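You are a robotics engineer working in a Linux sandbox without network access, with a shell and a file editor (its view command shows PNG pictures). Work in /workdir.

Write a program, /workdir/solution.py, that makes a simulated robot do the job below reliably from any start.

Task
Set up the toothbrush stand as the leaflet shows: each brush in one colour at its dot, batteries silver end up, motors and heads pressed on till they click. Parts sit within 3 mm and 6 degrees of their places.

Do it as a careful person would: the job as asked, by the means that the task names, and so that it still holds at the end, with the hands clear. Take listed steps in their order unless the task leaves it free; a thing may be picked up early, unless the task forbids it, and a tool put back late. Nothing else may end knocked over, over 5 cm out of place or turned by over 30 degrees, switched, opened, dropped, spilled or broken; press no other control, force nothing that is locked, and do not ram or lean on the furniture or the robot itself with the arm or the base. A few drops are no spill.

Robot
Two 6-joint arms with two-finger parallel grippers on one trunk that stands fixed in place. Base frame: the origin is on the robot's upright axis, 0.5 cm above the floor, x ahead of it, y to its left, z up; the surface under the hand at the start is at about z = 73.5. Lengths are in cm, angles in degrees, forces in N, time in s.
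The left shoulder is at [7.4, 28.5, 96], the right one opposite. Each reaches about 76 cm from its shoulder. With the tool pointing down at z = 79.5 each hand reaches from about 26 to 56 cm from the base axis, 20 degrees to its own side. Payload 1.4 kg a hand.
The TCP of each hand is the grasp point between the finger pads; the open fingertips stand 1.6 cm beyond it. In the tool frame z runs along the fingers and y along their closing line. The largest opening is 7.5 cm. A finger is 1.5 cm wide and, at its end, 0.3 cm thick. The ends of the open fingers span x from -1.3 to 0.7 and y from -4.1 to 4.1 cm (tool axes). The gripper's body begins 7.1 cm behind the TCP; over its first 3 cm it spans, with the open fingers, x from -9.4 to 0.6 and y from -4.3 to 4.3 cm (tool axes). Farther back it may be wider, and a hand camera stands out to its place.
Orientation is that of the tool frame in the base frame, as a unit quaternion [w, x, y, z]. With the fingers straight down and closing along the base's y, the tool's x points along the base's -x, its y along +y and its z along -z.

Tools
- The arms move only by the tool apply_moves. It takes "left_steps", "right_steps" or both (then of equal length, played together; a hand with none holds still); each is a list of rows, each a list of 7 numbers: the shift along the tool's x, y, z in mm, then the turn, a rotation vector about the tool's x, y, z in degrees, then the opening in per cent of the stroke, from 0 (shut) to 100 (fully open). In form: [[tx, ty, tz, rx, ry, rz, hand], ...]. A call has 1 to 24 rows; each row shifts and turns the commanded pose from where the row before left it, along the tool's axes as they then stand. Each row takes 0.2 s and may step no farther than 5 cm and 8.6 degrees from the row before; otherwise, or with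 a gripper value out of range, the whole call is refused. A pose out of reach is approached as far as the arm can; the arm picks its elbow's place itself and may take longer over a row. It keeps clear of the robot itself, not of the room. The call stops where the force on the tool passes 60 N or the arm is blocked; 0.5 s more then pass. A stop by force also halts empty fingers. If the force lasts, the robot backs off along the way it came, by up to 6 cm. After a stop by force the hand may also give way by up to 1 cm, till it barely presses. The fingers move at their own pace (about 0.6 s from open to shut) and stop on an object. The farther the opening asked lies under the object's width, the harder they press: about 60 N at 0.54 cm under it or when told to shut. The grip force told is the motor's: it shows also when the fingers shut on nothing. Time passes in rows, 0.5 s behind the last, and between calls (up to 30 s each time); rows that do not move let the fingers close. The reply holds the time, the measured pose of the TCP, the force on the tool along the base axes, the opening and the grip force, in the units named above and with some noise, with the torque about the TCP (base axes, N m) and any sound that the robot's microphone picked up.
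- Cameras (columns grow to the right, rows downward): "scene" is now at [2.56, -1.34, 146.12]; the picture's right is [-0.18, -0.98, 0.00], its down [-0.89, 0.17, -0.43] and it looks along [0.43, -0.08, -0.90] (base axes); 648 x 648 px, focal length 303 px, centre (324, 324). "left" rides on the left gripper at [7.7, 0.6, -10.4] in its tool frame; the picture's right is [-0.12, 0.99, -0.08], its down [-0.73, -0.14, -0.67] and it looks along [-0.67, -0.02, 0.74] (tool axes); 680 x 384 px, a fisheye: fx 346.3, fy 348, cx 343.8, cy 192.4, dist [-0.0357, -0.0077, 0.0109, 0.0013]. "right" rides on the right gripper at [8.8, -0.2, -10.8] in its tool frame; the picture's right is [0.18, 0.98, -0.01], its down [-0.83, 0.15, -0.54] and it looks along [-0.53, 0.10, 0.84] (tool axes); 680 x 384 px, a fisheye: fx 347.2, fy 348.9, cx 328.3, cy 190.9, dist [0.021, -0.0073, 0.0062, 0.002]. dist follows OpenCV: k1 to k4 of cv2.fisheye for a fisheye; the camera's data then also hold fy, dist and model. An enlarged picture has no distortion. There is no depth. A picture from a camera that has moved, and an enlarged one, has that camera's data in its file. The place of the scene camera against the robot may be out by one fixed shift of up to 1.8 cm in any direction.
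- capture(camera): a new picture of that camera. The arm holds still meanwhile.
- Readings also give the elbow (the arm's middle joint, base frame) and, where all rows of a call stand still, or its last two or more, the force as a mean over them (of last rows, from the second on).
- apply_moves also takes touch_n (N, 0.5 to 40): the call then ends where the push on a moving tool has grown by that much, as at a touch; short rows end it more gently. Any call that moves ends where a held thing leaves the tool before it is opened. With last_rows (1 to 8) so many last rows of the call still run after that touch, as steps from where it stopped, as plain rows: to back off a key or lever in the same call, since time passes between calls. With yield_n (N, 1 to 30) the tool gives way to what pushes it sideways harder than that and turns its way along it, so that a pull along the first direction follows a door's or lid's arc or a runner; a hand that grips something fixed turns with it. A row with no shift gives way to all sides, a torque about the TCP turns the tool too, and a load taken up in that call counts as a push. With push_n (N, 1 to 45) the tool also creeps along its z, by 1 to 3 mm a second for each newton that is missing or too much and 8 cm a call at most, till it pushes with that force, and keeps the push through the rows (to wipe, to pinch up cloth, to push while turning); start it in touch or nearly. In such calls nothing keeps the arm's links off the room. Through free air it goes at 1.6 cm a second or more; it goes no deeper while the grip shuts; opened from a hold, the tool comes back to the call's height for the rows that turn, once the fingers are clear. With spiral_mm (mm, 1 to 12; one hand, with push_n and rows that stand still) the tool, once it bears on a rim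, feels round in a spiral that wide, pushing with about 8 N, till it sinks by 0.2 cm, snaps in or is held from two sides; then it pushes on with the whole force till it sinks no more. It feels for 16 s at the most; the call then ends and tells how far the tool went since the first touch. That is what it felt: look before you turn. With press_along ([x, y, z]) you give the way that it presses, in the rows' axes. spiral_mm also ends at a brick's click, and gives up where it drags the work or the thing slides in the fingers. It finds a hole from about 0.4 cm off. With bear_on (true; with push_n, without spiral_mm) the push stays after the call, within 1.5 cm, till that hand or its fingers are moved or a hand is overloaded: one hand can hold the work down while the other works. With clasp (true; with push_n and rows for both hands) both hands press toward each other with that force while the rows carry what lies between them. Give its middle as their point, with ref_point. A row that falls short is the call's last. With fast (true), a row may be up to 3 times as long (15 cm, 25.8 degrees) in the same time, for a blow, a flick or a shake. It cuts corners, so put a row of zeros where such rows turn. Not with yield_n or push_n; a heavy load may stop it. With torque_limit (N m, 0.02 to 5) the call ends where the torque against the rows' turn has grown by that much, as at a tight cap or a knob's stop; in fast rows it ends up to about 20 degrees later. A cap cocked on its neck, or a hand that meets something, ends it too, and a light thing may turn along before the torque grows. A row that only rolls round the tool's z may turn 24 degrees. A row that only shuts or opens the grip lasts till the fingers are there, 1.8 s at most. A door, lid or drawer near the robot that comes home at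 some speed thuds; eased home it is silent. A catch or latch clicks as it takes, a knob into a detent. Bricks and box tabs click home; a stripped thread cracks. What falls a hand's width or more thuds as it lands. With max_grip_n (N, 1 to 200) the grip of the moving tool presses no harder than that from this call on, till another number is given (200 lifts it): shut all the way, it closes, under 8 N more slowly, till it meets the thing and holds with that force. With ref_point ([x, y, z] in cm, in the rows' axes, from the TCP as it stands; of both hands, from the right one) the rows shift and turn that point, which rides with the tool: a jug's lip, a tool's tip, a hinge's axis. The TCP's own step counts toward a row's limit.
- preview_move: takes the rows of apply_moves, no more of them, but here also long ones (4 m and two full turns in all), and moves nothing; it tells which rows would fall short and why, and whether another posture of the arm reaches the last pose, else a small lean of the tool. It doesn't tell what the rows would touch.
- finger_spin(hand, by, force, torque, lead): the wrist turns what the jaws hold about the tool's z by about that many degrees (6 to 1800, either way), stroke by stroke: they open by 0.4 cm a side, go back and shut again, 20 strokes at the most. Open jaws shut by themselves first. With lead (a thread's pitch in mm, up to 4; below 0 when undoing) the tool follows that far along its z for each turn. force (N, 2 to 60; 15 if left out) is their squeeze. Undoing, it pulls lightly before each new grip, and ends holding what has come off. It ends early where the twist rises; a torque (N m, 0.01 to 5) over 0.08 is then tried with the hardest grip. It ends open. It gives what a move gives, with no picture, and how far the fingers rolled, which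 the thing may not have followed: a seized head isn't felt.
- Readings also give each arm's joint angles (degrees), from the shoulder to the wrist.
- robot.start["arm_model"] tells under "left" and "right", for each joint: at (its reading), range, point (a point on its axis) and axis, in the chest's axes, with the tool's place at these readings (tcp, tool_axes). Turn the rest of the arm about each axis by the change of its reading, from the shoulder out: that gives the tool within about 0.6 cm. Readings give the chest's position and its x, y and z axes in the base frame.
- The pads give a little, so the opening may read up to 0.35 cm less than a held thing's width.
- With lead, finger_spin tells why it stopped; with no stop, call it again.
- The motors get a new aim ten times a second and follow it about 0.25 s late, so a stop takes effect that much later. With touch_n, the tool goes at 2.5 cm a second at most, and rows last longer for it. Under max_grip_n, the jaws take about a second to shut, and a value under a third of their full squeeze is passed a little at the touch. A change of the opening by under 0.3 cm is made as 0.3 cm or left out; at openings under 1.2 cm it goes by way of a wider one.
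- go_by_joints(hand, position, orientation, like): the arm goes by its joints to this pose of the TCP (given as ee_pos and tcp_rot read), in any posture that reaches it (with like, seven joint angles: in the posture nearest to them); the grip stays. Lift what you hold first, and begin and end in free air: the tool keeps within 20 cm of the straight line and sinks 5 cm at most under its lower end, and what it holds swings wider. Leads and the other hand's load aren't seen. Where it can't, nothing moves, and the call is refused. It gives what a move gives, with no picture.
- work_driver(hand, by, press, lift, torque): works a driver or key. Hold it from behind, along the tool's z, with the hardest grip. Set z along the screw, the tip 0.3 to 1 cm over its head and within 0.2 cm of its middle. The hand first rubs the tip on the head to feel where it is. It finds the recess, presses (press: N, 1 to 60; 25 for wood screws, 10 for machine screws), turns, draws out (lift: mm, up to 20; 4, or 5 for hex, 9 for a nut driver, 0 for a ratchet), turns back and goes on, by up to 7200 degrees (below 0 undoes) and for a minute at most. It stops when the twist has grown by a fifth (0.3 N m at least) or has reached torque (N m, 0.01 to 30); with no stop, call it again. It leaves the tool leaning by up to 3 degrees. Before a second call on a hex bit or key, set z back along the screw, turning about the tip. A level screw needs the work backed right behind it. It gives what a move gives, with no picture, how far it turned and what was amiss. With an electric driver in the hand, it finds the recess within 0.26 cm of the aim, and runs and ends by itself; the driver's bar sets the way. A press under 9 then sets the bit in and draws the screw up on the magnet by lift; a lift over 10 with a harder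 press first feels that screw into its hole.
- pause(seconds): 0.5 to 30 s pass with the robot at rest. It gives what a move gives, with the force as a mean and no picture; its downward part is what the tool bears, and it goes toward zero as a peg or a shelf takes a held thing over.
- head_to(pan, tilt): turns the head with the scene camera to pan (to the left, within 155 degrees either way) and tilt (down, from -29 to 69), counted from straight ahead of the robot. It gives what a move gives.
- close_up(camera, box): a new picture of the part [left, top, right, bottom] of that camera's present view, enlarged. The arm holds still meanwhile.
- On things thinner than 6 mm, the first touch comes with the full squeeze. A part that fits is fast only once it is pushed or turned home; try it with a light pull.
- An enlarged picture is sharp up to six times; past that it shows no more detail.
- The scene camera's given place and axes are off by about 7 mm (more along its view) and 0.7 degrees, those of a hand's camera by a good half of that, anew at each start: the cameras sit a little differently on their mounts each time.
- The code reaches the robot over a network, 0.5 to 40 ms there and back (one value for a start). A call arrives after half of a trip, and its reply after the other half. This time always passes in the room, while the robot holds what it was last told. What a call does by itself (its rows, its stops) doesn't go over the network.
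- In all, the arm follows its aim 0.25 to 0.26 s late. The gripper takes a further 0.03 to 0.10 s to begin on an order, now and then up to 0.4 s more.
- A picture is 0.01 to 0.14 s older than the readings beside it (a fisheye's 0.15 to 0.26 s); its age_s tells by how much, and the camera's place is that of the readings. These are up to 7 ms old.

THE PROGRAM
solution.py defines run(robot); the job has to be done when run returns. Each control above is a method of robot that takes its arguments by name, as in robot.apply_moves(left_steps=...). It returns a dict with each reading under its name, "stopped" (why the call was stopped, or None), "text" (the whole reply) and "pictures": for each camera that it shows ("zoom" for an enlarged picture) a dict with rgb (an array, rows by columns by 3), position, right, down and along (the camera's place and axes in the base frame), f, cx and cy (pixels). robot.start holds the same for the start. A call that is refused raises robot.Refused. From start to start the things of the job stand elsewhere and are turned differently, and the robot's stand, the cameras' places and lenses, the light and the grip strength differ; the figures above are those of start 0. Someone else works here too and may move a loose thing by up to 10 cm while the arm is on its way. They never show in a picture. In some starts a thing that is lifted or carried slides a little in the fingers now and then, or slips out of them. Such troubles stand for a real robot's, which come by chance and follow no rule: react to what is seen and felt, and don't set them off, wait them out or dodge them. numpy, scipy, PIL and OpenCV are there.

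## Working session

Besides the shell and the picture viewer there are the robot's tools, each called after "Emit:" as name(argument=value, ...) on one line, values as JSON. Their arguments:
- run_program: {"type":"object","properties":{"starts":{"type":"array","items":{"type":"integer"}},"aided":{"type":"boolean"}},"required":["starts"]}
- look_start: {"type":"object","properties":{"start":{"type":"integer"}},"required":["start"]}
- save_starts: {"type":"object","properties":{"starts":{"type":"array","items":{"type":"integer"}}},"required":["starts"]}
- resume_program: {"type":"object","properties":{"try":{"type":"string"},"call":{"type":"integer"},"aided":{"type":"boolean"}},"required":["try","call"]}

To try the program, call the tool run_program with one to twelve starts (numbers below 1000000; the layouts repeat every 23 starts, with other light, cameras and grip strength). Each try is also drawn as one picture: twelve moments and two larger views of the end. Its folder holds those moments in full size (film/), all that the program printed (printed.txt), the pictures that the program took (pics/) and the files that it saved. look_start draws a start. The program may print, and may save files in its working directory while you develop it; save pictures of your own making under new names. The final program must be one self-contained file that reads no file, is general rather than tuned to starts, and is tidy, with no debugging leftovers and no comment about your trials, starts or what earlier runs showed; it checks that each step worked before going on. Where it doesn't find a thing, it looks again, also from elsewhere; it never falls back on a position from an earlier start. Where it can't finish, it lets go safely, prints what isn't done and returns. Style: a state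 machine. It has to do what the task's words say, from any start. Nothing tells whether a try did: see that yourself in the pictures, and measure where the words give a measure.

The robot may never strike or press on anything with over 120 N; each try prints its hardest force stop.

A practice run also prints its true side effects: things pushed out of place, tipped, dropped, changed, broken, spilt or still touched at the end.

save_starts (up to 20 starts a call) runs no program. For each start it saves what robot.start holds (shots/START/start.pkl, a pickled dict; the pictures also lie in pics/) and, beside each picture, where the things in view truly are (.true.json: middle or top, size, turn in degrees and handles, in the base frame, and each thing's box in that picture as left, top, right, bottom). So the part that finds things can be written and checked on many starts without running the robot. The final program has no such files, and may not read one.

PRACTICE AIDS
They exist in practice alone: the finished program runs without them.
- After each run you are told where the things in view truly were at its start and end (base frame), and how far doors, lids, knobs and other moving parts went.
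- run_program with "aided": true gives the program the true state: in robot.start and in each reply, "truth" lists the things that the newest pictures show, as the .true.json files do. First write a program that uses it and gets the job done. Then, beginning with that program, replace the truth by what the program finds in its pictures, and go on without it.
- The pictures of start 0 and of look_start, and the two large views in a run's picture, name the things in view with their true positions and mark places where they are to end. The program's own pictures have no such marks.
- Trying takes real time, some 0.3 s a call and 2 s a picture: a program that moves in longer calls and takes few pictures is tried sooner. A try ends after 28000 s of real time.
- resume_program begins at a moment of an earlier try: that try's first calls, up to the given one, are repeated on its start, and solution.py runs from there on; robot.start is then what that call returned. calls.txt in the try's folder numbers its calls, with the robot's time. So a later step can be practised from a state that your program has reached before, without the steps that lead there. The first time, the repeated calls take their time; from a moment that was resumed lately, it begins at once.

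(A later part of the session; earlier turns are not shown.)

Emit:
run_program(starts=[1081,1082,1083,1084,1085,1086,1149,1167])

```text
start 1081: the program ran to its end; ended at 1398 s after 959 calls; force stops 0; side effects: none; picture: runs/058_start1081/film.png
truly, at the start (base frame, cm): toothbrush stand middle [34.9, -5.9, 75.6], turned -118.0 degrees; blue brush handle middle [47.5, 28.9, 77.1], turned 120.0 degrees; battery middle [38.3, -50.2, 76.0], turned -131.0 degrees; red brush handle middle [42.7, -8.7, 77.1], turned 112.0 degrees; battery middle [18.4, -17.0, 76.0], turned 155.0 degrees; green brush handle middle [52.9, 5.7, 77.1], turned -2.0 degrees; battery middle [47.4, -22.7, 76.0], turned 65.0 degrees; yellow rinsing beaker middle [21.4, -39.5, 77.8], turned -68.0 degrees; teal toothpaste tube middle [43.9, -16.6, 79.3], turned 63.0 degrees; blue brush motor middle [38.6, 14.8, 74.9], turned -135.0 degrees; blue brush head middle [46.2, -37.3, 77.5], turned -124.0 degrees; red brush motor middle [49.2, 15.0, 74.9], turned 119.0 degrees; red brush head middle [44.5, -41.6, 77.5], turned -100.0 degrees; green brush motor middle [54.8, 34.0, 74.9], turned -144.0 degrees; green brush head middle [40.9, -43.4, 77.5], turned -117.0 degrees; spares holder middle [42.3, -39.0, 74.6], turned -120.0 degrees
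truly, at the end (base frame, cm): toothbrush stand middle [34.9, -5.9, 75.6], turned -118.0 degrees; blue brush handle middle [37.2, -2.2, 78.7], turned 72.0 degrees; battery middle [31.8, -12.2, 81.0], turned -86.0 degrees; red brush handle middle [34.4, -7.1, 78.7], turned 105.0 degrees; battery middle [34.4, -7.1, 81.0], turned -65.0 degrees; green brush handle middle [31.8, -12.1, 78.7], turned -39.0 degrees; yellow rinsing beaker middle [40.4, 3.7, 79.4], turned 54.0 degrees; teal toothpaste tube middle [29.3, -16.9, 80.9], turned 61.0 degrees; blue brush motor middle [37.2, -2.2, 84.9], turned -65.0 degrees; blue brush head middle [37.1, -2.1, 90.0], turned -119.0 degrees; red brush motor middle [34.4, -7.1, 84.9], turned 32.0 degrees; red brush head middle [34.3, -7.1, 90.0], turned -120.0 degrees; green brush motor middle [31.8, -12.1, 84.9], turned 30.0 degrees; green brush head middle [31.6, -12.0, 90.0], turned -119.0 degrees; spares holder middle [42.3, -39.0, 74.6], turned -120.0 degrees
inspect: the arm fell short
The stand is set up.

start 1082: the program ran to its end; ended at 1452 s after 1036 calls; force stops 0; side effects: none; picture: runs/058_start1082/film.png
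truly, at the start (base frame, cm): toothbrush stand middle [46.9, 2.2, 76.5], turned -73.0 degrees; blue brush handle middle [38.0, -11.6, 77.9], turned 42.0 degrees; battery middle [32.4, -11.7, 76.9], turned 61.0 degrees; red brush handle middle [25.8, 7.7, 77.9], turned -110.0 degrees; battery middle [54.0, 12.6, 76.9], turned -155.0 degrees; green brush handle middle [69.1, 28.3, 77.9], turned 141.0 degrees; battery middle [55.2, 3.3, 76.9], turned -37.0 degrees; yellow rinsing beaker middle [39.3, -35.6, 78.6], turned 124.0 degrees; teal toothpaste tube middle [65.1, -31.7, 80.0], turned 167.0 degrees; blue brush motor middle [47.7, 24.0, 75.8], turned 129.0 degrees; blue brush head middle [53.6, -16.9, 78.3], turned -59.0 degrees; red brush motor middle [38.1, 27.8, 75.8], turned 83.0 degrees; red brush head middle [56.3, -22.8, 78.3], turned -81.0 degrees; green brush motor middle [43.2, 34.4, 75.8], turned 44.0 degrees; green brush head middle [57.7, -18.1, 78.3], turned -85.0 degrees; spares holder middle [54.0, -20.5, 75.5], turned -74.0 degrees
truly, at the end (base frame, cm): toothbrush stand middle [46.9, 2.2, 76.5], turned -74.0 degrees; blue brush handle middle [45.9, 6.3, 79.4], turned 55.0 degrees; battery middle [47.5, 1.1, 81.6], turned 67.0 degrees; red brush handle middle [47.5, 1.1, 79.4], turned -64.0 degrees; battery middle [45.9, 6.3, 81.6], turned -170.0 degrees; green brush handle middle [48.9, -4.1, 79.4], turned 141.0 degrees; battery middle [49.0, -4.1, 81.6], turned -28.0 degrees; yellow rinsing beaker middle [44.1, 12.5, 80.1], turned 174.0 degrees; teal toothpaste tube middle [50.5, -8.9, 81.5], turned -73.0 degrees; blue brush motor middle [45.9, 6.3, 85.3], turned -97.0 degrees; blue brush head middle [45.8, 6.3, 90.3], turned -75.0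 degrees; red brush motor middle [47.5, 1.1, 85.3], turned -114.0 degrees; red brush head middle [47.3, 1.1, 90.3], turned -74.0 degrees; green brush motor middle [48.9, -4.1, 85.3], turned 109.0 degrees; green brush head middle [48.8, -4.1, 90.3], turned -73.0 degrees; spares holder middle [54.0, -20.5, 75.5], turned -74.0 degrees
The stand is set up.

start 1083: the program ran to its end; ended at 1601 s after 1065 calls; force stops 0; side effects: none; picture: runs/058_start1083/film.png
truly, at the start (base frame, cm): toothbrush stand middle [38.7, 4.9, 75.1], turned 108.0 degrees; blue brush handle middle [37.9, 32.6, 76.5], turned -8.0 degrees; battery middle [59.7, -2.1, 75.5], turned 151.0 degrees; red brush handle middle [29.9, 33.3, 76.5], turned 78.0 degrees; battery middle [55.2, -0.6, 75.5], turned -161.0 degrees; green brush handle middle [56.2, 17.0, 76.5], turned -124.0 degrees; battery middle [65.6, -38.4, 75.5], turned 23.0 degrees; yellow rinsing beaker middle [68.3, -27.3, 77.2], turned 132.0 degrees; teal toothpaste tube middle [32.3, -36.1, 78.6], turned -167.0 degrees; blue brush motor middle [51.9, 37.7, 74.3], turned 97.0 degrees; blue brush head middle [53.3, -30.3, 76.9], turned -54.0 degrees; red brush motor middle [47.1, 24.4, 74.3], turned -3.0 degrees; red brush head middle [52.4, -33.2, 76.9], turned -83.0 degrees; green brush motor middle [43.9, 34.6, 74.3], turned 85.0 degrees; green brush head middle [52.8, -26.3, 76.9], turned -98.0 degrees; spares holder middle [51.8, -29.9, 74.1], turned -83.0 degrees
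truly, at the end (base frame, cm): toothbrush stand middle [38.7, 4.9, 75.1], turned 108.0 degrees; blue brush handle middle [39.8, 0.8, 78.0], turned -57.0 degrees; battery middle [39.7, 0.9, 80.2], turned 169.0 degrees; red brush handle middle [38.0, 6.0, 78.0], turned 67.0 degrees; battery middle [38.0, 6.0, 80.2], turned -157.0 degrees; green brush handle middle [36.3, 11.1, 78.0], turned -106.0 degrees; yellow rinsing beaker middle [41.8, -5.2, 78.7], turned -131.0 degrees; teal toothpaste tube middle [34.7, 16.1, 80.1], turned 112.0 degrees; blue brush motor middle [39.8, 0.8, 83.9], turned 120.0 degrees; blue brush head middle [39.9, 0.9, 88.9], turned 109.0 degrees; red brush motor middle [38.0, 6.0, 83.9], turned 145.0 degrees; red brush head middle [38.2, 6.0, 88.9], turned 109.0 degrees; green brush motor middle [36.3, 11.1, 83.9], turned 157.0 degrees; green brush head middle [36.4, 11.1, 88.9], turned 109.0 degrees; spares holder middle [51.8, -29.9, 74.1], turned -83.0 degrees
The stand is set up.

start 1084: the program ran to its end; ended at 1731 s after 1118 calls; force stops 0; side effects: none; picture: runs/058_start1084/film.png
truly, at the start (base frame, cm): toothbrush stand middle [43.1, 7.9, 76.3], turned 98.0 degrees; blue brush handle middle [62.2, 18.9, 77.7], turned -138.0 degrees; battery middle [51.3, -18.3, 76.7], turned 121.0 degrees; red brush handle middle [46.6, -23.4, 77.7], turned -33.0 degrees; battery middle [68.5, 13.5, 76.7], turned 155.0 degrees; green brush handle middle [48.3, 55.0, 77.7], turned -25.0 degrees; battery middle [52.3, -21.6, 76.7], turned 125.0 degrees; yellow rinsing beaker middle [57.7, 5.6, 78.4], turned 37.0 degrees; teal toothpaste tube middle [41.1, 35.8, 79.9], turned -140.0 degrees; blue brush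 motor middle [57.2, 23.8, 75.5], turned 92.0 degrees; blue brush head middle [66.6, -16.3, 78.1], turned -49.0 degrees; red brush motor middle [53.0, 40.8, 75.5], turned 47.0 degrees; red brush head middle [62.4, -6.7, 78.1], turned -87.0 degrees; green brush motor middle [47.4, 49.3, 75.5], turned -2.0 degrees; green brush head middle [65.7, -11.2, 78.1], turned -73.0 degrees; spares holder middle [64.3, -12.5, 75.3], turned -63.0 degrees
truly, at the end (base frame, cm): toothbrush stand middle [43.1, 7.9, 76.3], turned 98.0 degrees; blue brush handle middle [43.5, 3.5, 79.3], turned -160.0 degrees; red brush handle middle [42.7, 9.0, 79.3], turned 18.0 degrees; battery middle [42.7, 9.0, 81.6], turned 121.0 degrees; green brush handle middle [41.9, 14.5, 79.3], turned -85.0 degrees; yellow rinsing beaker middle [44.5, -3.0, 80.0], turned 64.0 degrees; teal toothpaste tube middle [41.2, 19.7, 81.5], turned -83.0 degrees; blue brush motor middle [43.5, 3.5, 85.4], turned 69.0 degrees; blue brush head middle [43.6, 3.5, 90.5], turned 99.0 degrees; red brush motor middle [42.7, 9.0, 85.4], turned -106.0 degrees; red brush head middle [42.8, 9.1, 90.5], turned 100.0 degrees; green brush motor middle [41.9, 14.5, 85.4], turned 114.0 degrees; green brush head middle [42.1, 14.5, 90.5], turned 98.0 degrees
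truly, parts that move: bathroom door lever turns from 0 (shut) to 40 (open) degrees: -0 at the start, -0 to -0 on the way, -0 at the end
carry: the arm fell short
The stand is set up.

start 1085: the program ran to its end; ended at 1469 s after 942 calls; force stops 0; side effects: none; picture: runs/058_start1085/film.png
truly, at the start (base frame, cm): toothbrush stand middle [31.2, 13.1, 75.0], turned -99.0 degrees; blue brush handle middle [20.5, 41.9, 76.4], turned 134.0 degrees; battery middle [46.4, -5.6, 75.4], turned -179.0 degrees; red brush handle middle [42.2, 38.4, 76.4], turned -39.0 degrees; battery middle [51.9, -2.9, 75.4], turned 155.0 degrees; green brush handle middle [18.9, 35.8, 76.4], turned 157.0 degrees; battery middle [56.2, -13.3, 75.4], turned -108.0 degrees; yellow rinsing beaker middle [34.8, -9.0, 77.1], turned -114.0 degrees; teal toothpaste tube middle [31.7, -29.9, 78.5], turned -8.0 degrees; blue brush motor middle [52.0, 47.9, 74.3], turned 29.0 degrees; blue brush head middle [46.8, -10.0, 76.8], turned -52.0 degrees; red brush motor middle [38.4, 52.7, 74.3], turned 156.0 degrees; red brush head middle [49.9, -13.7, 76.8], turned -81.0 degrees; green brush motor middle [38.6, 32.1, 74.3], turned 13.0 degrees; green brush head middle [51.5, -17.9, 76.8], turned -44.0 degrees; spares holder middle [46.1, -16.4, 74.1], turned -71.0 degrees
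truly, at the end (base frame, cm): toothbrush stand middle [31.1, 13.4, 75.0], turned -99.0 degrees; blue brush handle middle [32.0, 17.6, 78.0], turned 122.0 degrees; red brush handle middle [31.2, 12.2, 78.0], turned -48.0 degrees; battery middle [31.9, 17.5, 80.1], turned 167.0 degrees; green brush handle middle [30.3, 6.9, 78.0], turned 40.0 degrees; yellow rinsing beaker middle [32.9, 23.8, 78.6], turned -33.0 degrees; teal toothpaste tube middle [29.6, 1.9, 80.0], turned 82.0 degrees; blue brush motor middle [32.0, 17.6, 83.8], turned -17.0 degrees; blue brush head middle [31.8, 17.6, 88.7], turned -99.0 degrees; red brush motor middle [31.2, 12.2, 83.8], turned -34.0 degrees; red brush head middle [31.1, 12.3, 88.7], turned -99.0 degrees; green brush motor middle [30.3, 6.9, 83.8], turned 174.0 degrees; green brush head middle [30.1, 6.9, 88.7], turned -100.0 degrees; spares holder middle [46.1, -16.4, 74.1], turned -71.0 degrees; toothbrush leaflet middle [66.6, 20.2, 87.2], turned -93.0 degrees
The stand is set up.

start 1086: the program ran to its end; ended at 1588 s after 1052 calls; force stops 0; side effects: none; picture: runs/058_start1086/film.png
truly, at the start (base frame, cm): toothbrush stand middle [37.4, 15.4, 76.7], turned -79.0 degrees; blue brush handle middle [45.6, 31.4, 78.1], turned 75.0 degrees; battery middle [62.9, 4.5, 77.0], turned 29.0 degrees; red brush handle middle [42.8, 46.2, 78.1], turned 12.0 degrees; battery middle [55.0, -1.2, 77.0], turned -133.0 degrees; green brush handle middle [28.1, 43.5, 78.1], turned 129.0 degrees; battery middle [43.4, -5.6, 77.0], turned -119.0 degrees; yellow rinsing beaker middle [53.2, 11.5, 78.7], turned -47.0 degrees; teal toothpaste tube middle [76.7, -14.9, 80.1], turned -72.0 degrees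; blue brush motor middle [39.5, 39.3, 76.0], turned -21.0 degrees; blue brush head middle [66.4, -11.1, 78.4], turned -61.0 degrees; red brush motor middle [58.9, 34.1, 76.0], turned 104.0 degrees; red brush head middle [62.0, -10.7, 78.4], turned -50.0 degrees; green brush motor middle [33.9, 50.4, 76.0], turned -36.0 degrees; green brush head middle [60.7, -3.8, 78.4], turned -63.0 degrees
truly, at the end (base frame, cm): toothbrush stand middle [37.4, 15.4, 76.7], turned -79.0 degrees; blue brush handle middle [36.8, 19.6, 79.5], turned 58.0 degrees; battery middle [38.8, 9.1, 81.7], turned 0.0 degrees; red brush handle middle [37.8, 14.4, 79.5], turned 1.0 degrees; battery middle [37.8, 14.3, 81.7], turned -109.0 degrees; green brush handle middle [38.8, 9.1, 79.5], turned 132.0 degrees; yellow rinsing beaker middle [35.7, 25.6, 80.2], turned 55.0 degrees; teal toothpaste tube middle [39.8, 4.2, 81.6], turned -76.0 degrees; blue brush motor middle [36.8, 19.6, 85.3], turned 148.0 degrees; blue brush head middle [36.7, 19.6, 90.1], turned -79.0 degrees; red brush motor middle [37.8, 14.4, 85.3], turned -83.0 degrees; red brush head middle [37.7, 14.3, 90.1], turned -79.0 degrees; green brush motor middle [38.8, 9.1, 85.3], turned 136.0 degrees; green brush head middle [38.7, 9.1, 90.1], turned -79.0 degrees
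truly, parts that move: bathroom door lever turns from 0 (shut) to 40 (open) degrees: -0 at the start, -0 to -0 on the way, -0 at the end
grasp: the red motor isn't where it was
The stand is set up.

start 1149: the program ran to its end; ended at 1644 s after 1048 calls; force stops 0; side effects: none; picture: runs/058_start1149/film.png
truly, at the start (base frame, cm): toothbrush stand middle [35.5, 20.4, 75.4], turned -37.0 degrees; blue brush handle middle [0.5, 56.7, 76.8], turned -36.0 degrees; battery middle [27.1, 17.1, 75.8], turned 14.0 degrees; red brush handle middle [34.5, -9.3, 76.8], turned -91.0 degrees; battery middle [41.7, 26.4, 75.8], turned -96.0 degrees; green brush handle middle [46.5, 23.0, 76.8], turned -82.0 degrees; battery middle [64.6, -8.9, 75.8], turned -64.0 degrees; yellow rinsing beaker middle [33.7, 59.4, 77.5], turned -155.0 degrees; teal toothpaste tube middle [70.3, 11.2, 78.9], turned -153.0 degrees; blue brush motor middle [19.3, 59.5, 74.6], turned 4.0 degrees; blue brush head middle [56.5, -0.2, 77.2], turned -63.0 degrees; red brush motor middle [38.3, 40.0, 74.6], turned -97.0 degrees; red brush head middle [56.8, 3.0, 77.2], turned -87.0 degrees; green brush motor middle [20.0, 47.9, 74.6], turned 10.0 degrees; green brush head middle [61.2, -1.0, 77.2], turned -66.0 degrees; bathroom door lever middle [51.8, -62.5, 101.4], turned to -0.0 degrees (shut 0.0, open 40.0)
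truly, at the end (base frame, cm): toothbrush stand middle [35.5, 20.4, 75.4], turned -37.0 degrees; blue brush handle middle [32.2, 23.2, 78.3], turned -68.0 degrees; red brush handle middle [36.6, 19.9, 78.3], turned -84.0 degrees; green brush handle middle [41.0, 16.6, 78.3], turned -79.0 degrees; yellow rinsing beaker middle [27.0, 26.9, 79.0], turned -71.0 degrees; teal toothpaste tube middle [45.1, 13.5, 80.4], turned 144.0 degrees; blue brush motor middle [32.2, 23.2, 84.3], turned 158.0 degrees; blue brush head middle [32.1, 23.0, 89.3], turned -36.0 degrees; red brush motor middle [36.6, 19.9, 84.3], turned 160.0 degrees; red brush head middle [36.5, 19.8, 89.3], turned -37.0 degrees; green brush motor middle [41.0, 16.6, 84.3], turned 149.0 degrees; green brush head middle [40.9, 16.5, 89.3], turned -36.0 degrees; toothbrush leaflet middle [58.5, 42.3, 87.6], turned -53.0 degrees
truly, parts that move: bathroom door lever turns from 0 (shut) to 40 (open) degrees: -0 at the start, -0 to -0 on the way, -0 at the end
grasp: the fingers don't get around the tube
The stand is set up.

start 1167: the program ran to its end; ended at 1453 s after 983 calls; force stops 0; side effects: none; picture: runs/058_start1167/film.png
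truly, at the start (base frame, cm): toothbrush stand middle [46.9, -22.0, 75.7], turned -100.0 degrees; blue brush handle middle [32.1, -53.7, 77.1], turned -62.0 degrees; battery middle [35.6, -17.0, 76.1], turned -83.0 degrees; red brush handle middle [34.9, -4.4, 77.1], turned -152.0 degrees; battery middle [36.8, -25.2, 76.1], turned -95.0 degrees; green brush handle middle [56.6, 9.0, 77.1], turned 166.0 degrees; battery middle [55.2, -65.6, 76.1], turned 102.0 degrees; yellow rinsing beaker middle [34.9, -44.3, 77.8], turned -47.0 degrees; teal toothpaste tube middle [56.8, -15.0, 79.2], turned -38.0 degrees; blue brush motor middle [65.8, 0.4, 75.0], turned -81.0 degrees; blue brush head middle [51.6, -46.9, 77.5], turned -85.0 degrees; red brush motor middle [59.3, 0.4, 75.0], turned -73.0 degrees; red brush head middle [52.4, -43.5, 77.5], turned -88.0 degrees; green brush motor middle [65.1, 11.9, 75.0], turned 180.0 degrees; green brush head middle [54.1, -50.8, 77.5], turned -104.0 degrees; spares holder middle [50.8, -47.9, 74.8], turned -89.0 degrees
truly, at the end (base frame, cm): toothbrush stand middle [46.9, -22.0, 75.7], turned -100.0 degrees; blue brush handle middle [47.8, -17.9, 78.6], turned -2.0 degrees; battery middle [46.0, -28.5, 80.8], turned -99.0 degrees; red brush handle middle [46.9, -23.2, 78.6], turned -162.0 degrees; battery middle [46.9, -23.3, 80.8], turned -88.0 degrees; green brush handle middle [46.0, -28.5, 78.6], turned 126.0 degrees; yellow rinsing beaker middle [48.9, -11.7, 79.3], turned 34.0 degrees; teal toothpaste tube middle [45.1, -33.6, 80.7], turned 79.0 degrees; blue brush motor middle [47.8, -17.9, 84.5], turned 51.0 degrees; blue brush head middle [47.7, -17.9, 89.4], turned -100.0 degrees; red brush motor middle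 [46.9, -23.2, 84.5], turned 93.0 degrees; red brush head middle [46.8, -23.2, 89.4], turned -98.0 degrees; green brush motor middle [46.0, -28.5, 84.5], turned 20.0 degrees; green brush head middle [45.9, -28.5, 89.4], turned -100.0 degrees; spares holder middle [50.8, -47.9, 74.8], turned -89.0 degrees
The stand is set up.
```

```bash
cd /workdir; cmp solution.py dev/final_058.py && echo same; for d in runs/058_*; do echo $d; cat $d/printed.txt; done; ls runs/058_start1149
```

```text
same
runs/058_start1081
inspect: the arm fell short
The stand is set up.
runs/058_start1082
The stand is set up.
runs/058_start1083
The stand is set up.
runs/058_start1084
carry: the arm fell short
The stand is set up.
runs/058_start1085
The stand is set up.
runs/058_start1086
grasp: the red motor isn't where it was
The stand is set up.
runs/058_start1149
grasp: the fingers don't get around the tube
The stand is set up.
runs/058_start1167
The stand is set up.
calls.txt
film
film.png
pics
printed.txt
solution.py
```

View /workdir/runs/058_start1149/film.png

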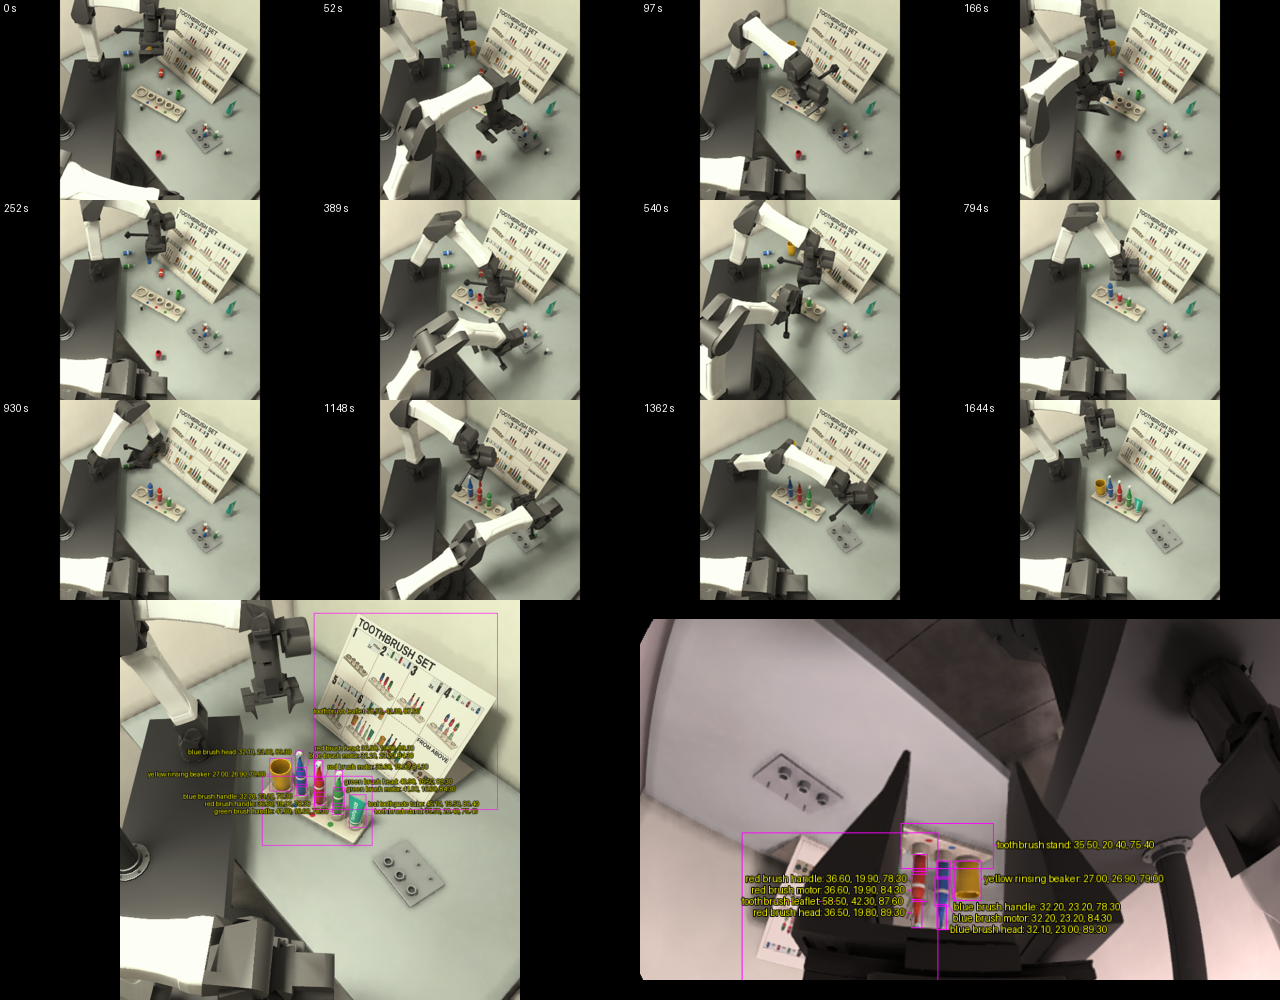

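Emit:
run_program(starts=[1087,1088,1089,1090,1091,1092,1093,1094])

```text
start 1087: the program ran to its end; ended at 1459 s after 953 calls; force stops 0; side effects: none; picture: runs/059_start1087/film.png
truly, at the start (base frame, cm): toothbrush stand middle [44.9, 0.6, 75.6], turned -89.0 degrees; blue brush handle middle [46.2, 38.4, 77.2], turned -179.0 degrees; battery middle [56.5, -9.5, 76.0], turned 152.0 degrees; red brush handle middle [31.0, 11.6, 77.2], turned 131.0 degrees; battery middle [33.7, -37.1, 76.0], turned 107.0 degrees; green brush handle middle [46.6, 18.9, 77.2], turned -134.0 degrees; battery middle [61.2, -15.6, 76.0], turned -111.0 degrees; yellow rinsing beaker middle [55.6, -0.2, 77.9], turned -4.0 degrees; teal toothpaste tube middle [45.0, -37.4, 79.4], turned -35.0 degrees; blue brush motor middle [60.2, 25.5, 74.8], turned -174.0 degrees; blue brush head middle [54.8, -29.5, 77.5], turned -99.0 degrees; red brush motor middle [45.0, 29.5, 74.8], turned -150.0 degrees; red brush head middle [54.5, -26.1, 77.5], turned -99.0 degrees; green brush motor middle [60.7, 37.0, 74.8], turned -102.0 degrees; green brush head middle [55.7, -32.2, 77.5], turned -95.0 degrees; spares holder middle [53.7, -29.8, 74.6], turned -84.0 degrees
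truly, at the end (base frame, cm): toothbrush stand middle [44.9, 0.6, 75.6], turned -89.0 degrees; blue brush handle middle [45.2, 5.3, 78.8], turned 144.0 degrees; red brush handle middle [45.2, -0.7, 78.8], turned 132.0 degrees; green brush handle middle [45.2, -6.5, 78.8], turned -143.0 degrees; yellow rinsing beaker middle [45.1, 12.1, 79.5], turned -31.0 degrees; teal toothpaste tube middle [45.4, -12.1, 81.1], turned 93.0 degrees; blue brush motor middle [45.2, 5.3, 85.2], turned -140.0 degrees; blue brush head middle [45.0, 5.3, 90.5], turned -90.0 degrees; red brush motor middle [45.2, -0.7, 85.2], turned 46.0 degrees; red brush head middle [45.1, -0.7, 90.5], turned -90.0 degrees; green brush motor middle [45.2, -6.5, 85.2], turned 126.0 degrees; green brush head middle [45.1, -6.5, 90.5], turned -89.0 degrees; spares holder middle [53.7, -29.8, 74.6], turned -84.0 degrees
The stand is set up.

start 1088: the program ran to its end; ended at 1549 s after 1029 calls; force stops 0; side effects: none; picture: runs/059_start1088/film.png
truly, at the start (base frame, cm): toothbrush stand middle [30.5, 5.4, 76.6], turned -85.0 degrees; blue brush handle middle [48.3, 40.5, 78.0], turned -43.0 degrees; battery middle [50.0, -9.4, 77.0], turned -9.0 degrees; red brush handle middle [40.9, 49.6, 78.0], turned 33.0 degrees; battery middle [32.7, -17.1, 77.0], turned 163.0 degrees; green brush handle middle [44.1, 7.4, 78.0], turned -143.0 degrees; battery middle [38.3, -23.1, 77.0], turned 172.0 degrees; yellow rinsing beaker middle [33.2, -26.2, 78.7], turned -136.0 degrees; teal toothpaste tube middle [42.9, 2.4, 80.1], turned 154.0 degrees; blue brush motor middle [33.4, 47.3, 75.9], turned 115.0 degrees; blue brush head middle [50.5, -19.0, 78.4], turned -70.0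 degrees; red brush motor middle [19.6, 32.4, 75.9], turned -145.0 degrees; red brush head middle [50.4, -22.9, 78.4], turned -101.0 degrees; green brush motor middle [37.8, 28.4, 75.9], turned -128.0 degrees; green brush head middle [48.4, -16.9, 78.4], turned -75.0 degrees; spares holder middle [48.8, -20.9, 75.6], turned -75.0 degrees
truly, at the end (base frame, cm): toothbrush stand middle [30.5, 5.4, 76.6], turned -85.0 degrees; blue brush handle middle [30.3, 9.8, 79.5], turned -65.0 degrees; red brush handle middle [30.8, 4.3, 79.5], turned 16.0 degrees; battery middle [30.7, 4.3, 81.7], turned -179.0 degrees; green brush handle middle [31.3, -1.1, 79.5], turned 100.0 degrees; battery middle [30.3, 9.7, 81.7], turned 166.0 degrees; yellow rinsing beaker middle [29.8, 16.1, 80.2], turned 24.0 degrees; teal toothpaste tube middle [31.7, -6.2, 81.6], turned 95.0 degrees; blue brush motor middle [30.3, 9.8, 85.4], turned 129.0 degrees; blue brush head middle [30.2, 9.8, 90.4], turned -85.0 degrees; red brush motor middle [30.8, 4.3, 85.4], turned -60.0 degrees; red brush head middle [30.6, 4.3, 90.4], turned -85.0 degrees; green brush motor middle [31.3, -1.1, 85.4], turned 9.0 degrees; green brush head middle [31.2, -1.1, 90.4], turned -85.0 degrees; spares holder middle [48.8, -20.9, 75.6], turned -75.0 degrees; toothbrush leaflet middle [61.4, 16.1, 88.3], turned -85.0 degrees
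The stand is set up.

start 1089: the program ran to its end; ended at 1416 s after 959 calls; force stops 0; side effects: none; picture: runs/059_start1089/film.png
truly, at the start (base frame, cm): toothbrush stand middle [38.4, -2.0, 76.1], turned -90.0 degrees; blue brush handle middle [54.8, 11.2, 77.5], turned 77.0 degrees; battery middle [62.9, -10.0, 76.5], turned -19.0 degrees; red brush handle middle [40.0, 35.6, 77.5], turned 34.0 degrees; battery middle [50.3, -6.7, 76.5], turned 165.0 degrees; green brush handle middle [34.1, 24.8, 77.5], turned -114.0 degrees; battery middle [35.5, -22.6, 76.5], turned -86.0 degrees; yellow rinsing beaker middle [73.6, -31.6, 78.1], turned -157.0 degrees; teal toothpaste tube middle [57.4, -2.2, 79.6], turned 80.0 degrees; blue brush motor middle [50.0, 42.0, 75.3], turned -128.0 degrees; blue brush head middle [57.1, -26.7, 77.8], turned -98.0 degrees; red brush motor middle [47.8, 29.9, 75.3], turned 143.0 degrees; red brush head middle [60.1, -32.2, 77.8], turned -71.0 degrees; green brush motor middle [45.5, 18.2, 75.3], turned -119.0 degrees; green brush head middle [57.8, -23.8, 77.8], turned -95.0 degrees; spares holder middle [56.1, -27.4, 75.1], turned -86.0 degrees
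truly, at the end (base frame, cm): toothbrush stand middle [38.4, -2.0, 76.1], turned -90.0 degrees; blue brush handle middle [38.7, 2.2, 79.0], turned 56.0 degrees; red brush handle middle [38.6, -3.2, 79.0], turned 24.0 degrees; green brush handle middle [38.5, -8.5, 79.0], turned -117.0 degrees; battery middle [38.6, 2.2, 81.2], turned -78.0 degrees; yellow rinsing beaker middle [38.8, 8.6, 79.7], turned 172.0 degrees; teal toothpaste tube middle [38.5, -13.6, 81.1], turned 92.0 degrees; blue brush motor middle [38.7, 2.2, 84.9], turned 31.0 degrees; blue brush head middle [38.5, 2.2, 89.8], turned -91.0 degrees; red brush motor middle [38.6, -3.2, 84.9], turned 15.0 degrees; red brush head middle [38.5, -3.2, 89.8], turned -91.0 degrees; green brush motor middle [38.5, -8.5, 84.9], turned 116.0 degrees; green brush head middle [38.4, -8.5, 89.8], turned -90.0 degrees; spares holder middle [56.1, -27.4, 75.1], turned -86.0 degrees
The stand is set up.

start 1090: the program ran to its end; ended at 1501 s after 1002 calls; force stops 0; side effects: none; picture: runs/059_start1090/film.png
truly, at the start (base frame, cm): toothbrush stand middle [31.2, 4.9, 75.6], turned -102.0 degrees; blue brush handle middle [52.3, 25.6, 77.0], turned 165.0 degrees; battery middle [50.2, -56.0, 76.0], turned 96.0 degrees; red brush handle middle [46.4, 21.5, 77.0], turned 29.0 degrees; battery middle [46.7, -21.2, 76.0], turned 17.0 degrees; green brush handle middle [46.4, 33.7, 77.0], turned 163.0 degrees; battery middle [60.9, -33.9, 76.0], turned 58.0 degrees; yellow rinsing beaker middle [20.5, -27.2, 77.7], turned 106.0 degrees; teal toothpaste tube middle [27.8, -16.9, 79.1], turned 159.0 degrees; blue brush motor middle [42.5, -0.6, 74.9], turned 28.0 degrees; blue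 brush head middle [39.2, -38.7, 77.4], turned -115.0 degrees; red brush motor middle [42.0, 14.4, 74.9], turned 82.0 degrees; red brush head middle [38.1, -43.0, 77.4], turned -122.0 degrees; green brush motor middle [48.2, 8.5, 74.9], turned 179.0 degrees; green brush head middle [35.6, -45.8, 77.4], turned -115.0 degrees; spares holder middle [35.0, -41.1, 74.7], turned -132.0 degrees
truly, at the end (base frame, cm): toothbrush stand middle [31.1, 4.9, 75.6], turned -102.0 degrees; blue brush handle middle [32.2, 9.0, 78.5], turned 125.0 degrees; battery middle [31.1, 3.7, 80.7], turned 173.0 degrees; red brush handle middle [31.1, 3.7, 78.5], turned 26.0 degrees; battery middle [30.1, -1.5, 80.7], turned 71.0 degrees; green brush handle middle [30.1, -1.5, 78.5], turned 146.0 degrees; yellow rinsing beaker middle [33.5, 15.2, 79.2], turned 140.0 degrees; teal toothpaste tube middle [29.0, -6.5, 80.6], turned 76.0 degrees; blue brush motor middle [32.2, 9.0, 84.3], turned 148.0 degrees; blue brush head middle [32.1, 9.0, 89.2], turned -102.0 degrees; red brush motor middle [31.1, 3.7, 84.3], turned 137.0 degrees; red brush head middle [31.0, 3.8, 89.2], turned -101.0 degrees; green brush motor middle [30.1, -1.5, 84.3], turned 25.0 degrees; green brush head middle [29.9, -1.5, 89.2], turned -101.0 degrees; spares holder middle [35.0, -41.1, 74.7], turned -132.0 degrees
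The stand is set up.

start 1091: the program ran to its end; ended at 1699 s after 1143 calls; force stops 0; side effects: none; picture: runs/059_start1091/film.png
truly, at the start (base frame, cm): toothbrush stand middle [39.2, 10.1, 75.1], turned -85.0 degrees; blue brush handle middle [26.7, 37.9, 76.5], turned 23.0 degrees; battery middle [45.5, -30.7, 75.5], turned 51.0 degrees; red brush handle middle [54.4, 42.9, 76.5], turned -155.0 degrees; battery middle [42.9, -35.3, 75.5], turned 43.0 degrees; green brush handle middle [52.3, 3.9, 76.5], turned -76.0 degrees; battery middle [62.9, -25.2, 75.5], turned -41.0 degrees; yellow rinsing beaker middle [25.4, -3.3, 77.2], turned 4.0 degrees; teal toothpaste tube middle [33.9, -18.7, 78.6], turned -173.0 degrees; blue brush motor middle [37.5, 30.5, 74.4], turned -88.0 degrees; blue brush head middle [53.3, -16.2, 76.9], turned -109.0 degrees; red brush motor middle [51.3, 14.8, 74.4], turned 73.0 degrees; red brush head middle [51.9, -20.2, 76.9], turned -109.0 degrees; green brush motor middle [45.8, 44.2, 76.5], turned -102.0 degrees; green brush head middle [54.7, -12.2, 76.9], turned -109.0 degrees; spares holder middle [50.8, -15.3, 74.2], turned -109.0 degrees
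truly, at the end (base frame, cm): toothbrush stand middle [39.2, 10.1, 75.1], turned -85.0 degrees; blue brush handle middle [39.0, 14.4, 78.0], turned -77.0 degrees; battery middle [40.0, 3.7, 80.2], turned 90.0 degrees; red brush handle middle [39.5, 9.0, 78.0], turned -172.0 degrees; battery middle [39.0, 14.3, 80.2], turned 64.0 degrees; green brush handle middle [40.0, 3.7, 78.0], turned -82.0 degrees; yellow rinsing beaker middle [38.4, 20.7, 78.7], turned 115.0 degrees; teal toothpaste tube middle [40.4, -1.4, 80.1], turned -85.0 degrees; blue brush motor middle [39.0, 14.4, 83.9], turned 85.0 degrees; blue brush head middle [38.9, 14.4, 88.8], turned -84.0 degrees; red brush motor middle [39.5, 9.0, 83.9], turned -166.0 degrees; red brush head middle [39.4, 9.0, 88.8], turned -86.0 degrees; green brush motor middle [40.0, 3.7, 83.9], turned -156.0 degrees; green brush head middle [39.9, 3.6, 88.8], turned -86.0 degrees; spares holder middle [50.6, -15.2, 74.2], turned -109.0 degrees
insert: the red motor doesn't go in
The stand is set up.

start 1092: the program ran to its end; ended at 1597 s after 1107 calls; force stops 0; side effects: none; picture: runs/059_start1092/film.png
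truly, at the start (base frame, cm): toothbrush stand middle [41.1, -8.2, 76.7], turned -20.0 degrees; blue brush handle middle [54.6, 25.6, 78.1], turned 24.0 degrees; battery middle [35.4, -36.0, 77.1], turned 90.0 degrees; red brush handle middle [41.0, 23.4, 78.1], turned 21.0 degrees; battery middle [31.5, -52.8, 77.1], turned 115.0 degrees; green brush handle middle [48.1, 14.6, 78.1], turned 60.0 degrees; battery middle [26.0, -60.7, 77.1], turned 21.0 degrees; yellow rinsing beaker middle [30.9, -39.6, 78.8], turned -105.0 degrees; teal toothpaste tube middle [41.8, -29.3, 80.2], turned -10.0 degrees; blue brush motor middle [65.8, 5.2, 76.0], turned -55.0 degrees; blue brush head middle [41.8, -53.6, 78.5], turned -109.0 degrees; red brush motor middle [66.2, 12.5, 76.0], turned -47.0 degrees; red brush head middle [47.4, -51.5, 78.5], turned -104.0 degrees; green brush motor middle [46.1, 8.9, 76.0], turned 117.0 degrees; green brush head middle [45.3, -46.4, 78.5], turned -130.0 degrees; spares holder middle [43.6, -49.8, 75.8], turned -117.0 degrees
truly, at the end (base frame, cm): toothbrush stand middle [41.1, -8.2, 76.7], turned -20.0 degrees; blue brush handle middle [37.2, -6.6, 79.6], turned -19.0 degrees; battery middle [37.2, -6.7, 81.8], turned 146.0 degrees; red brush handle middle [42.2, -8.4, 79.6], turned 32.0 degrees; green brush handle middle [47.2, -10.2, 79.6], turned 58.0 degrees; battery middle [42.2, -8.4, 81.8], turned 19.0 degrees; yellow rinsing beaker middle [31.3, -4.5, 80.3], turned 45.0 degrees; teal toothpaste tube middle [51.9, -11.9, 81.7], turned -20.0 degrees; blue brush motor middle [37.2, -6.6, 85.4], turned 117.0 degrees; blue brush head middle [37.1, -6.7, 90.3], turned -18.0 degrees; red brush motor middle [42.2, -8.4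, 85.4], turned 174.0 degrees; red brush head middle [42.1, -8.5, 90.3], turned -20.0 degrees; green brush motor middle [47.2, -10.2, 85.4], turned 26.0 degrees; green brush head middle [47.2, -10.3, 90.3], turned -20.0 degrees; spares holder middle [43.6, -49.8, 75.8], turned -117.0 degrees; toothbrush leaflet middle [69.5, -28.3, 88.1], turned -95.0 degrees
check: the tube isn't home yet
The stand is set up.

start 1093: the program ran to its end; ended at 1625 s after 1012 calls; force stops 0; side effects: none; picture: runs/059_start1093/film.png
truly, at the start (base frame, cm): toothbrush stand middle [35.5, 21.0, 75.1], turned -67.0 degrees; blue brush handle middle [68.9, 45.2, 76.6], turned 147.0 degrees; battery middle [37.6, -11.0, 75.5], turned -124.0 degrees; red brush handle middle [23.0, 40.4, 76.6], turned 55.0 degrees; battery middle [51.1, 23.6, 75.5], turned -15.0 degrees; green brush handle middle [32.8, -25.6, 76.6], turned -138.0 degrees; battery middle [51.9, 4.7, 75.5], turned 112.0 degrees; yellow rinsing beaker middle [30.4, 48.5, 77.3], turned -9.0 degrees; teal toothpaste tube middle [56.1, 43.5, 78.7], turned 2.0 degrees; blue brush motor middle [53.6, 10.9, 76.6], turned -47.0 degrees; blue brush head middle [55.1, -2.8, 77.0], turned -79.0 degrees; red brush motor middle [22.6, 53.5, 74.4], turned -125.0 degrees; red brush head middle [58.1, -11.1, 77.0], turned -49.0 degrees; green brush motor middle [43.0, 44.9, 74.4], turned -30.0 degrees; green brush head middle [55.3, -6.2, 77.0], turned -72.0 degrees; spares holder middle [54.8, -9.2, 74.1], turned -68.0 degrees
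truly, at the end (base frame, cm): toothbrush stand middle [35.5, 21.0, 75.1], turned -67.0 degrees; blue brush handle middle [33.9, 25.1, 78.1], turned 121.0 degrees; red brush handle middle [36.1, 20.0, 78.1], turned 69.0 degrees; battery middle [33.9, 25.2, 80.4], turned -14.0 degrees; green brush handle middle [38.3, 14.9, 78.1], turned -125.0 degrees; yellow rinsing beaker middle [31.4, 31.1, 78.8], turned 123.0 degrees; teal toothpaste tube middle [40.3, 10.0, 80.3], turned -68.0 degrees; blue brush motor middle [33.9, 25.1, 84.2], turned -23.0 degrees; blue brush head middle [33.8, 25.1, 89.3], turned -67.0 degrees; red brush motor middle [36.1, 20.0, 84.2], turned -77.0 degrees; red brush head middle [36.0, 20.0, 89.3], turned -67.0 degrees; green brush motor middle [38.3, 14.9, 84.2], turned -89.0 degrees; green brush head middle [38.2, 14.8, 89.3], turned -68.0 degrees; spares holder middle [54.7, -9.2, 74.1], turned -68.0 degrees
truly, parts that move: bathroom door lever turns from 0 (shut) to 40 (open) degrees: -0 at the start, -0 to -0 on the way, -0 at the end
The stand is set up.

start 1094: the program ran to its end; ended at 1487 s after 979 calls; force stops 0; side effects: none; picture: runs/059_start1094/film.png
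truly, at the start (base frame, cm): toothbrush stand middle [45.5, 4.6, 75.2], turned -80.0 degrees; blue brush handle middle [46.5, -20.7, 76.6], turned -162.0 degrees; battery middle [40.1, -14.1, 75.6], turned -99.0 degrees; red brush handle middle [31.5, -4.4, 76.6], turned 42.0 degrees; battery middle [39.6, -26.2, 75.6], turned 175.0 degrees; green brush handle middle [46.9, 46.4, 76.6], turned 112.0 degrees; battery middle [49.2, -37.2, 75.6], turned 32.0 degrees; yellow rinsing beaker middle [34.0, 38.9, 77.3], turned -95.0 degrees; teal toothpaste tube middle [69.4, 35.3, 78.8], turned -68.0 degrees; blue brush motor middle [57.1, 18.7, 74.4], turned 82.0 degrees; blue brush head middle [63.1, -20.6, 77.0], turned -91.0 degrees; red brush motor middle [53.7, 31.1, 74.4], turned -12.0 degrees; red brush head middle [61.4, -29.6, 77.0], turned -81.0 degrees; green brush motor middle [60.8, 42.5, 74.4], turned -109.0 degrees; green brush head middle [60.3, -22.2, 77.0], turned -83.0 degrees; spares holder middle [58.9, -23.1, 74.2], turned -101.0 degrees
truly, at the end (base frame, cm): toothbrush stand middle [45.5, 4.6, 75.2], turned -80.0 degrees; blue brush handle middle [44.9, 9.0, 78.2], turned -129.0 degrees; battery middle [46.0, 3.4, 80.5], turned -99.0 degrees; red brush handle middle [45.9, 3.4, 78.2], turned 33.0 degrees; battery middle [45.0, 9.1, 80.5], turned -174.0 degrees; green brush handle middle [46.9, -2.1, 78.2], turned 64.0 degrees; battery middle [46.9, -2.0, 80.5], turned 84.0 degrees; yellow rinsing beaker middle [43.9, 15.5, 78.9], turned -56.0 degrees; teal toothpaste tube middle [47.8, -7.4, 80.4], turned -77.0 degrees; blue brush motor middle [44.9, 9.0, 84.3], turned 38.0 degrees; blue brush head middle [44.8, 9.0, 89.4], turned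 -80.0 degrees; red brush motor middle [45.9, 3.4, 84.3], turned 141.0 degrees; red brush head middle [45.8, 3.4, 89.4], turned -80.0 degrees; green brush motor middle [46.9, -2.1, 84.3], turned 166.0 degrees; green brush head middle [46.8, -2.1, 89.4], turned -81.0 degrees; spares holder middle [58.9, -23.1, 74.2], turned -101.0 degrees
The stand is set up.
```

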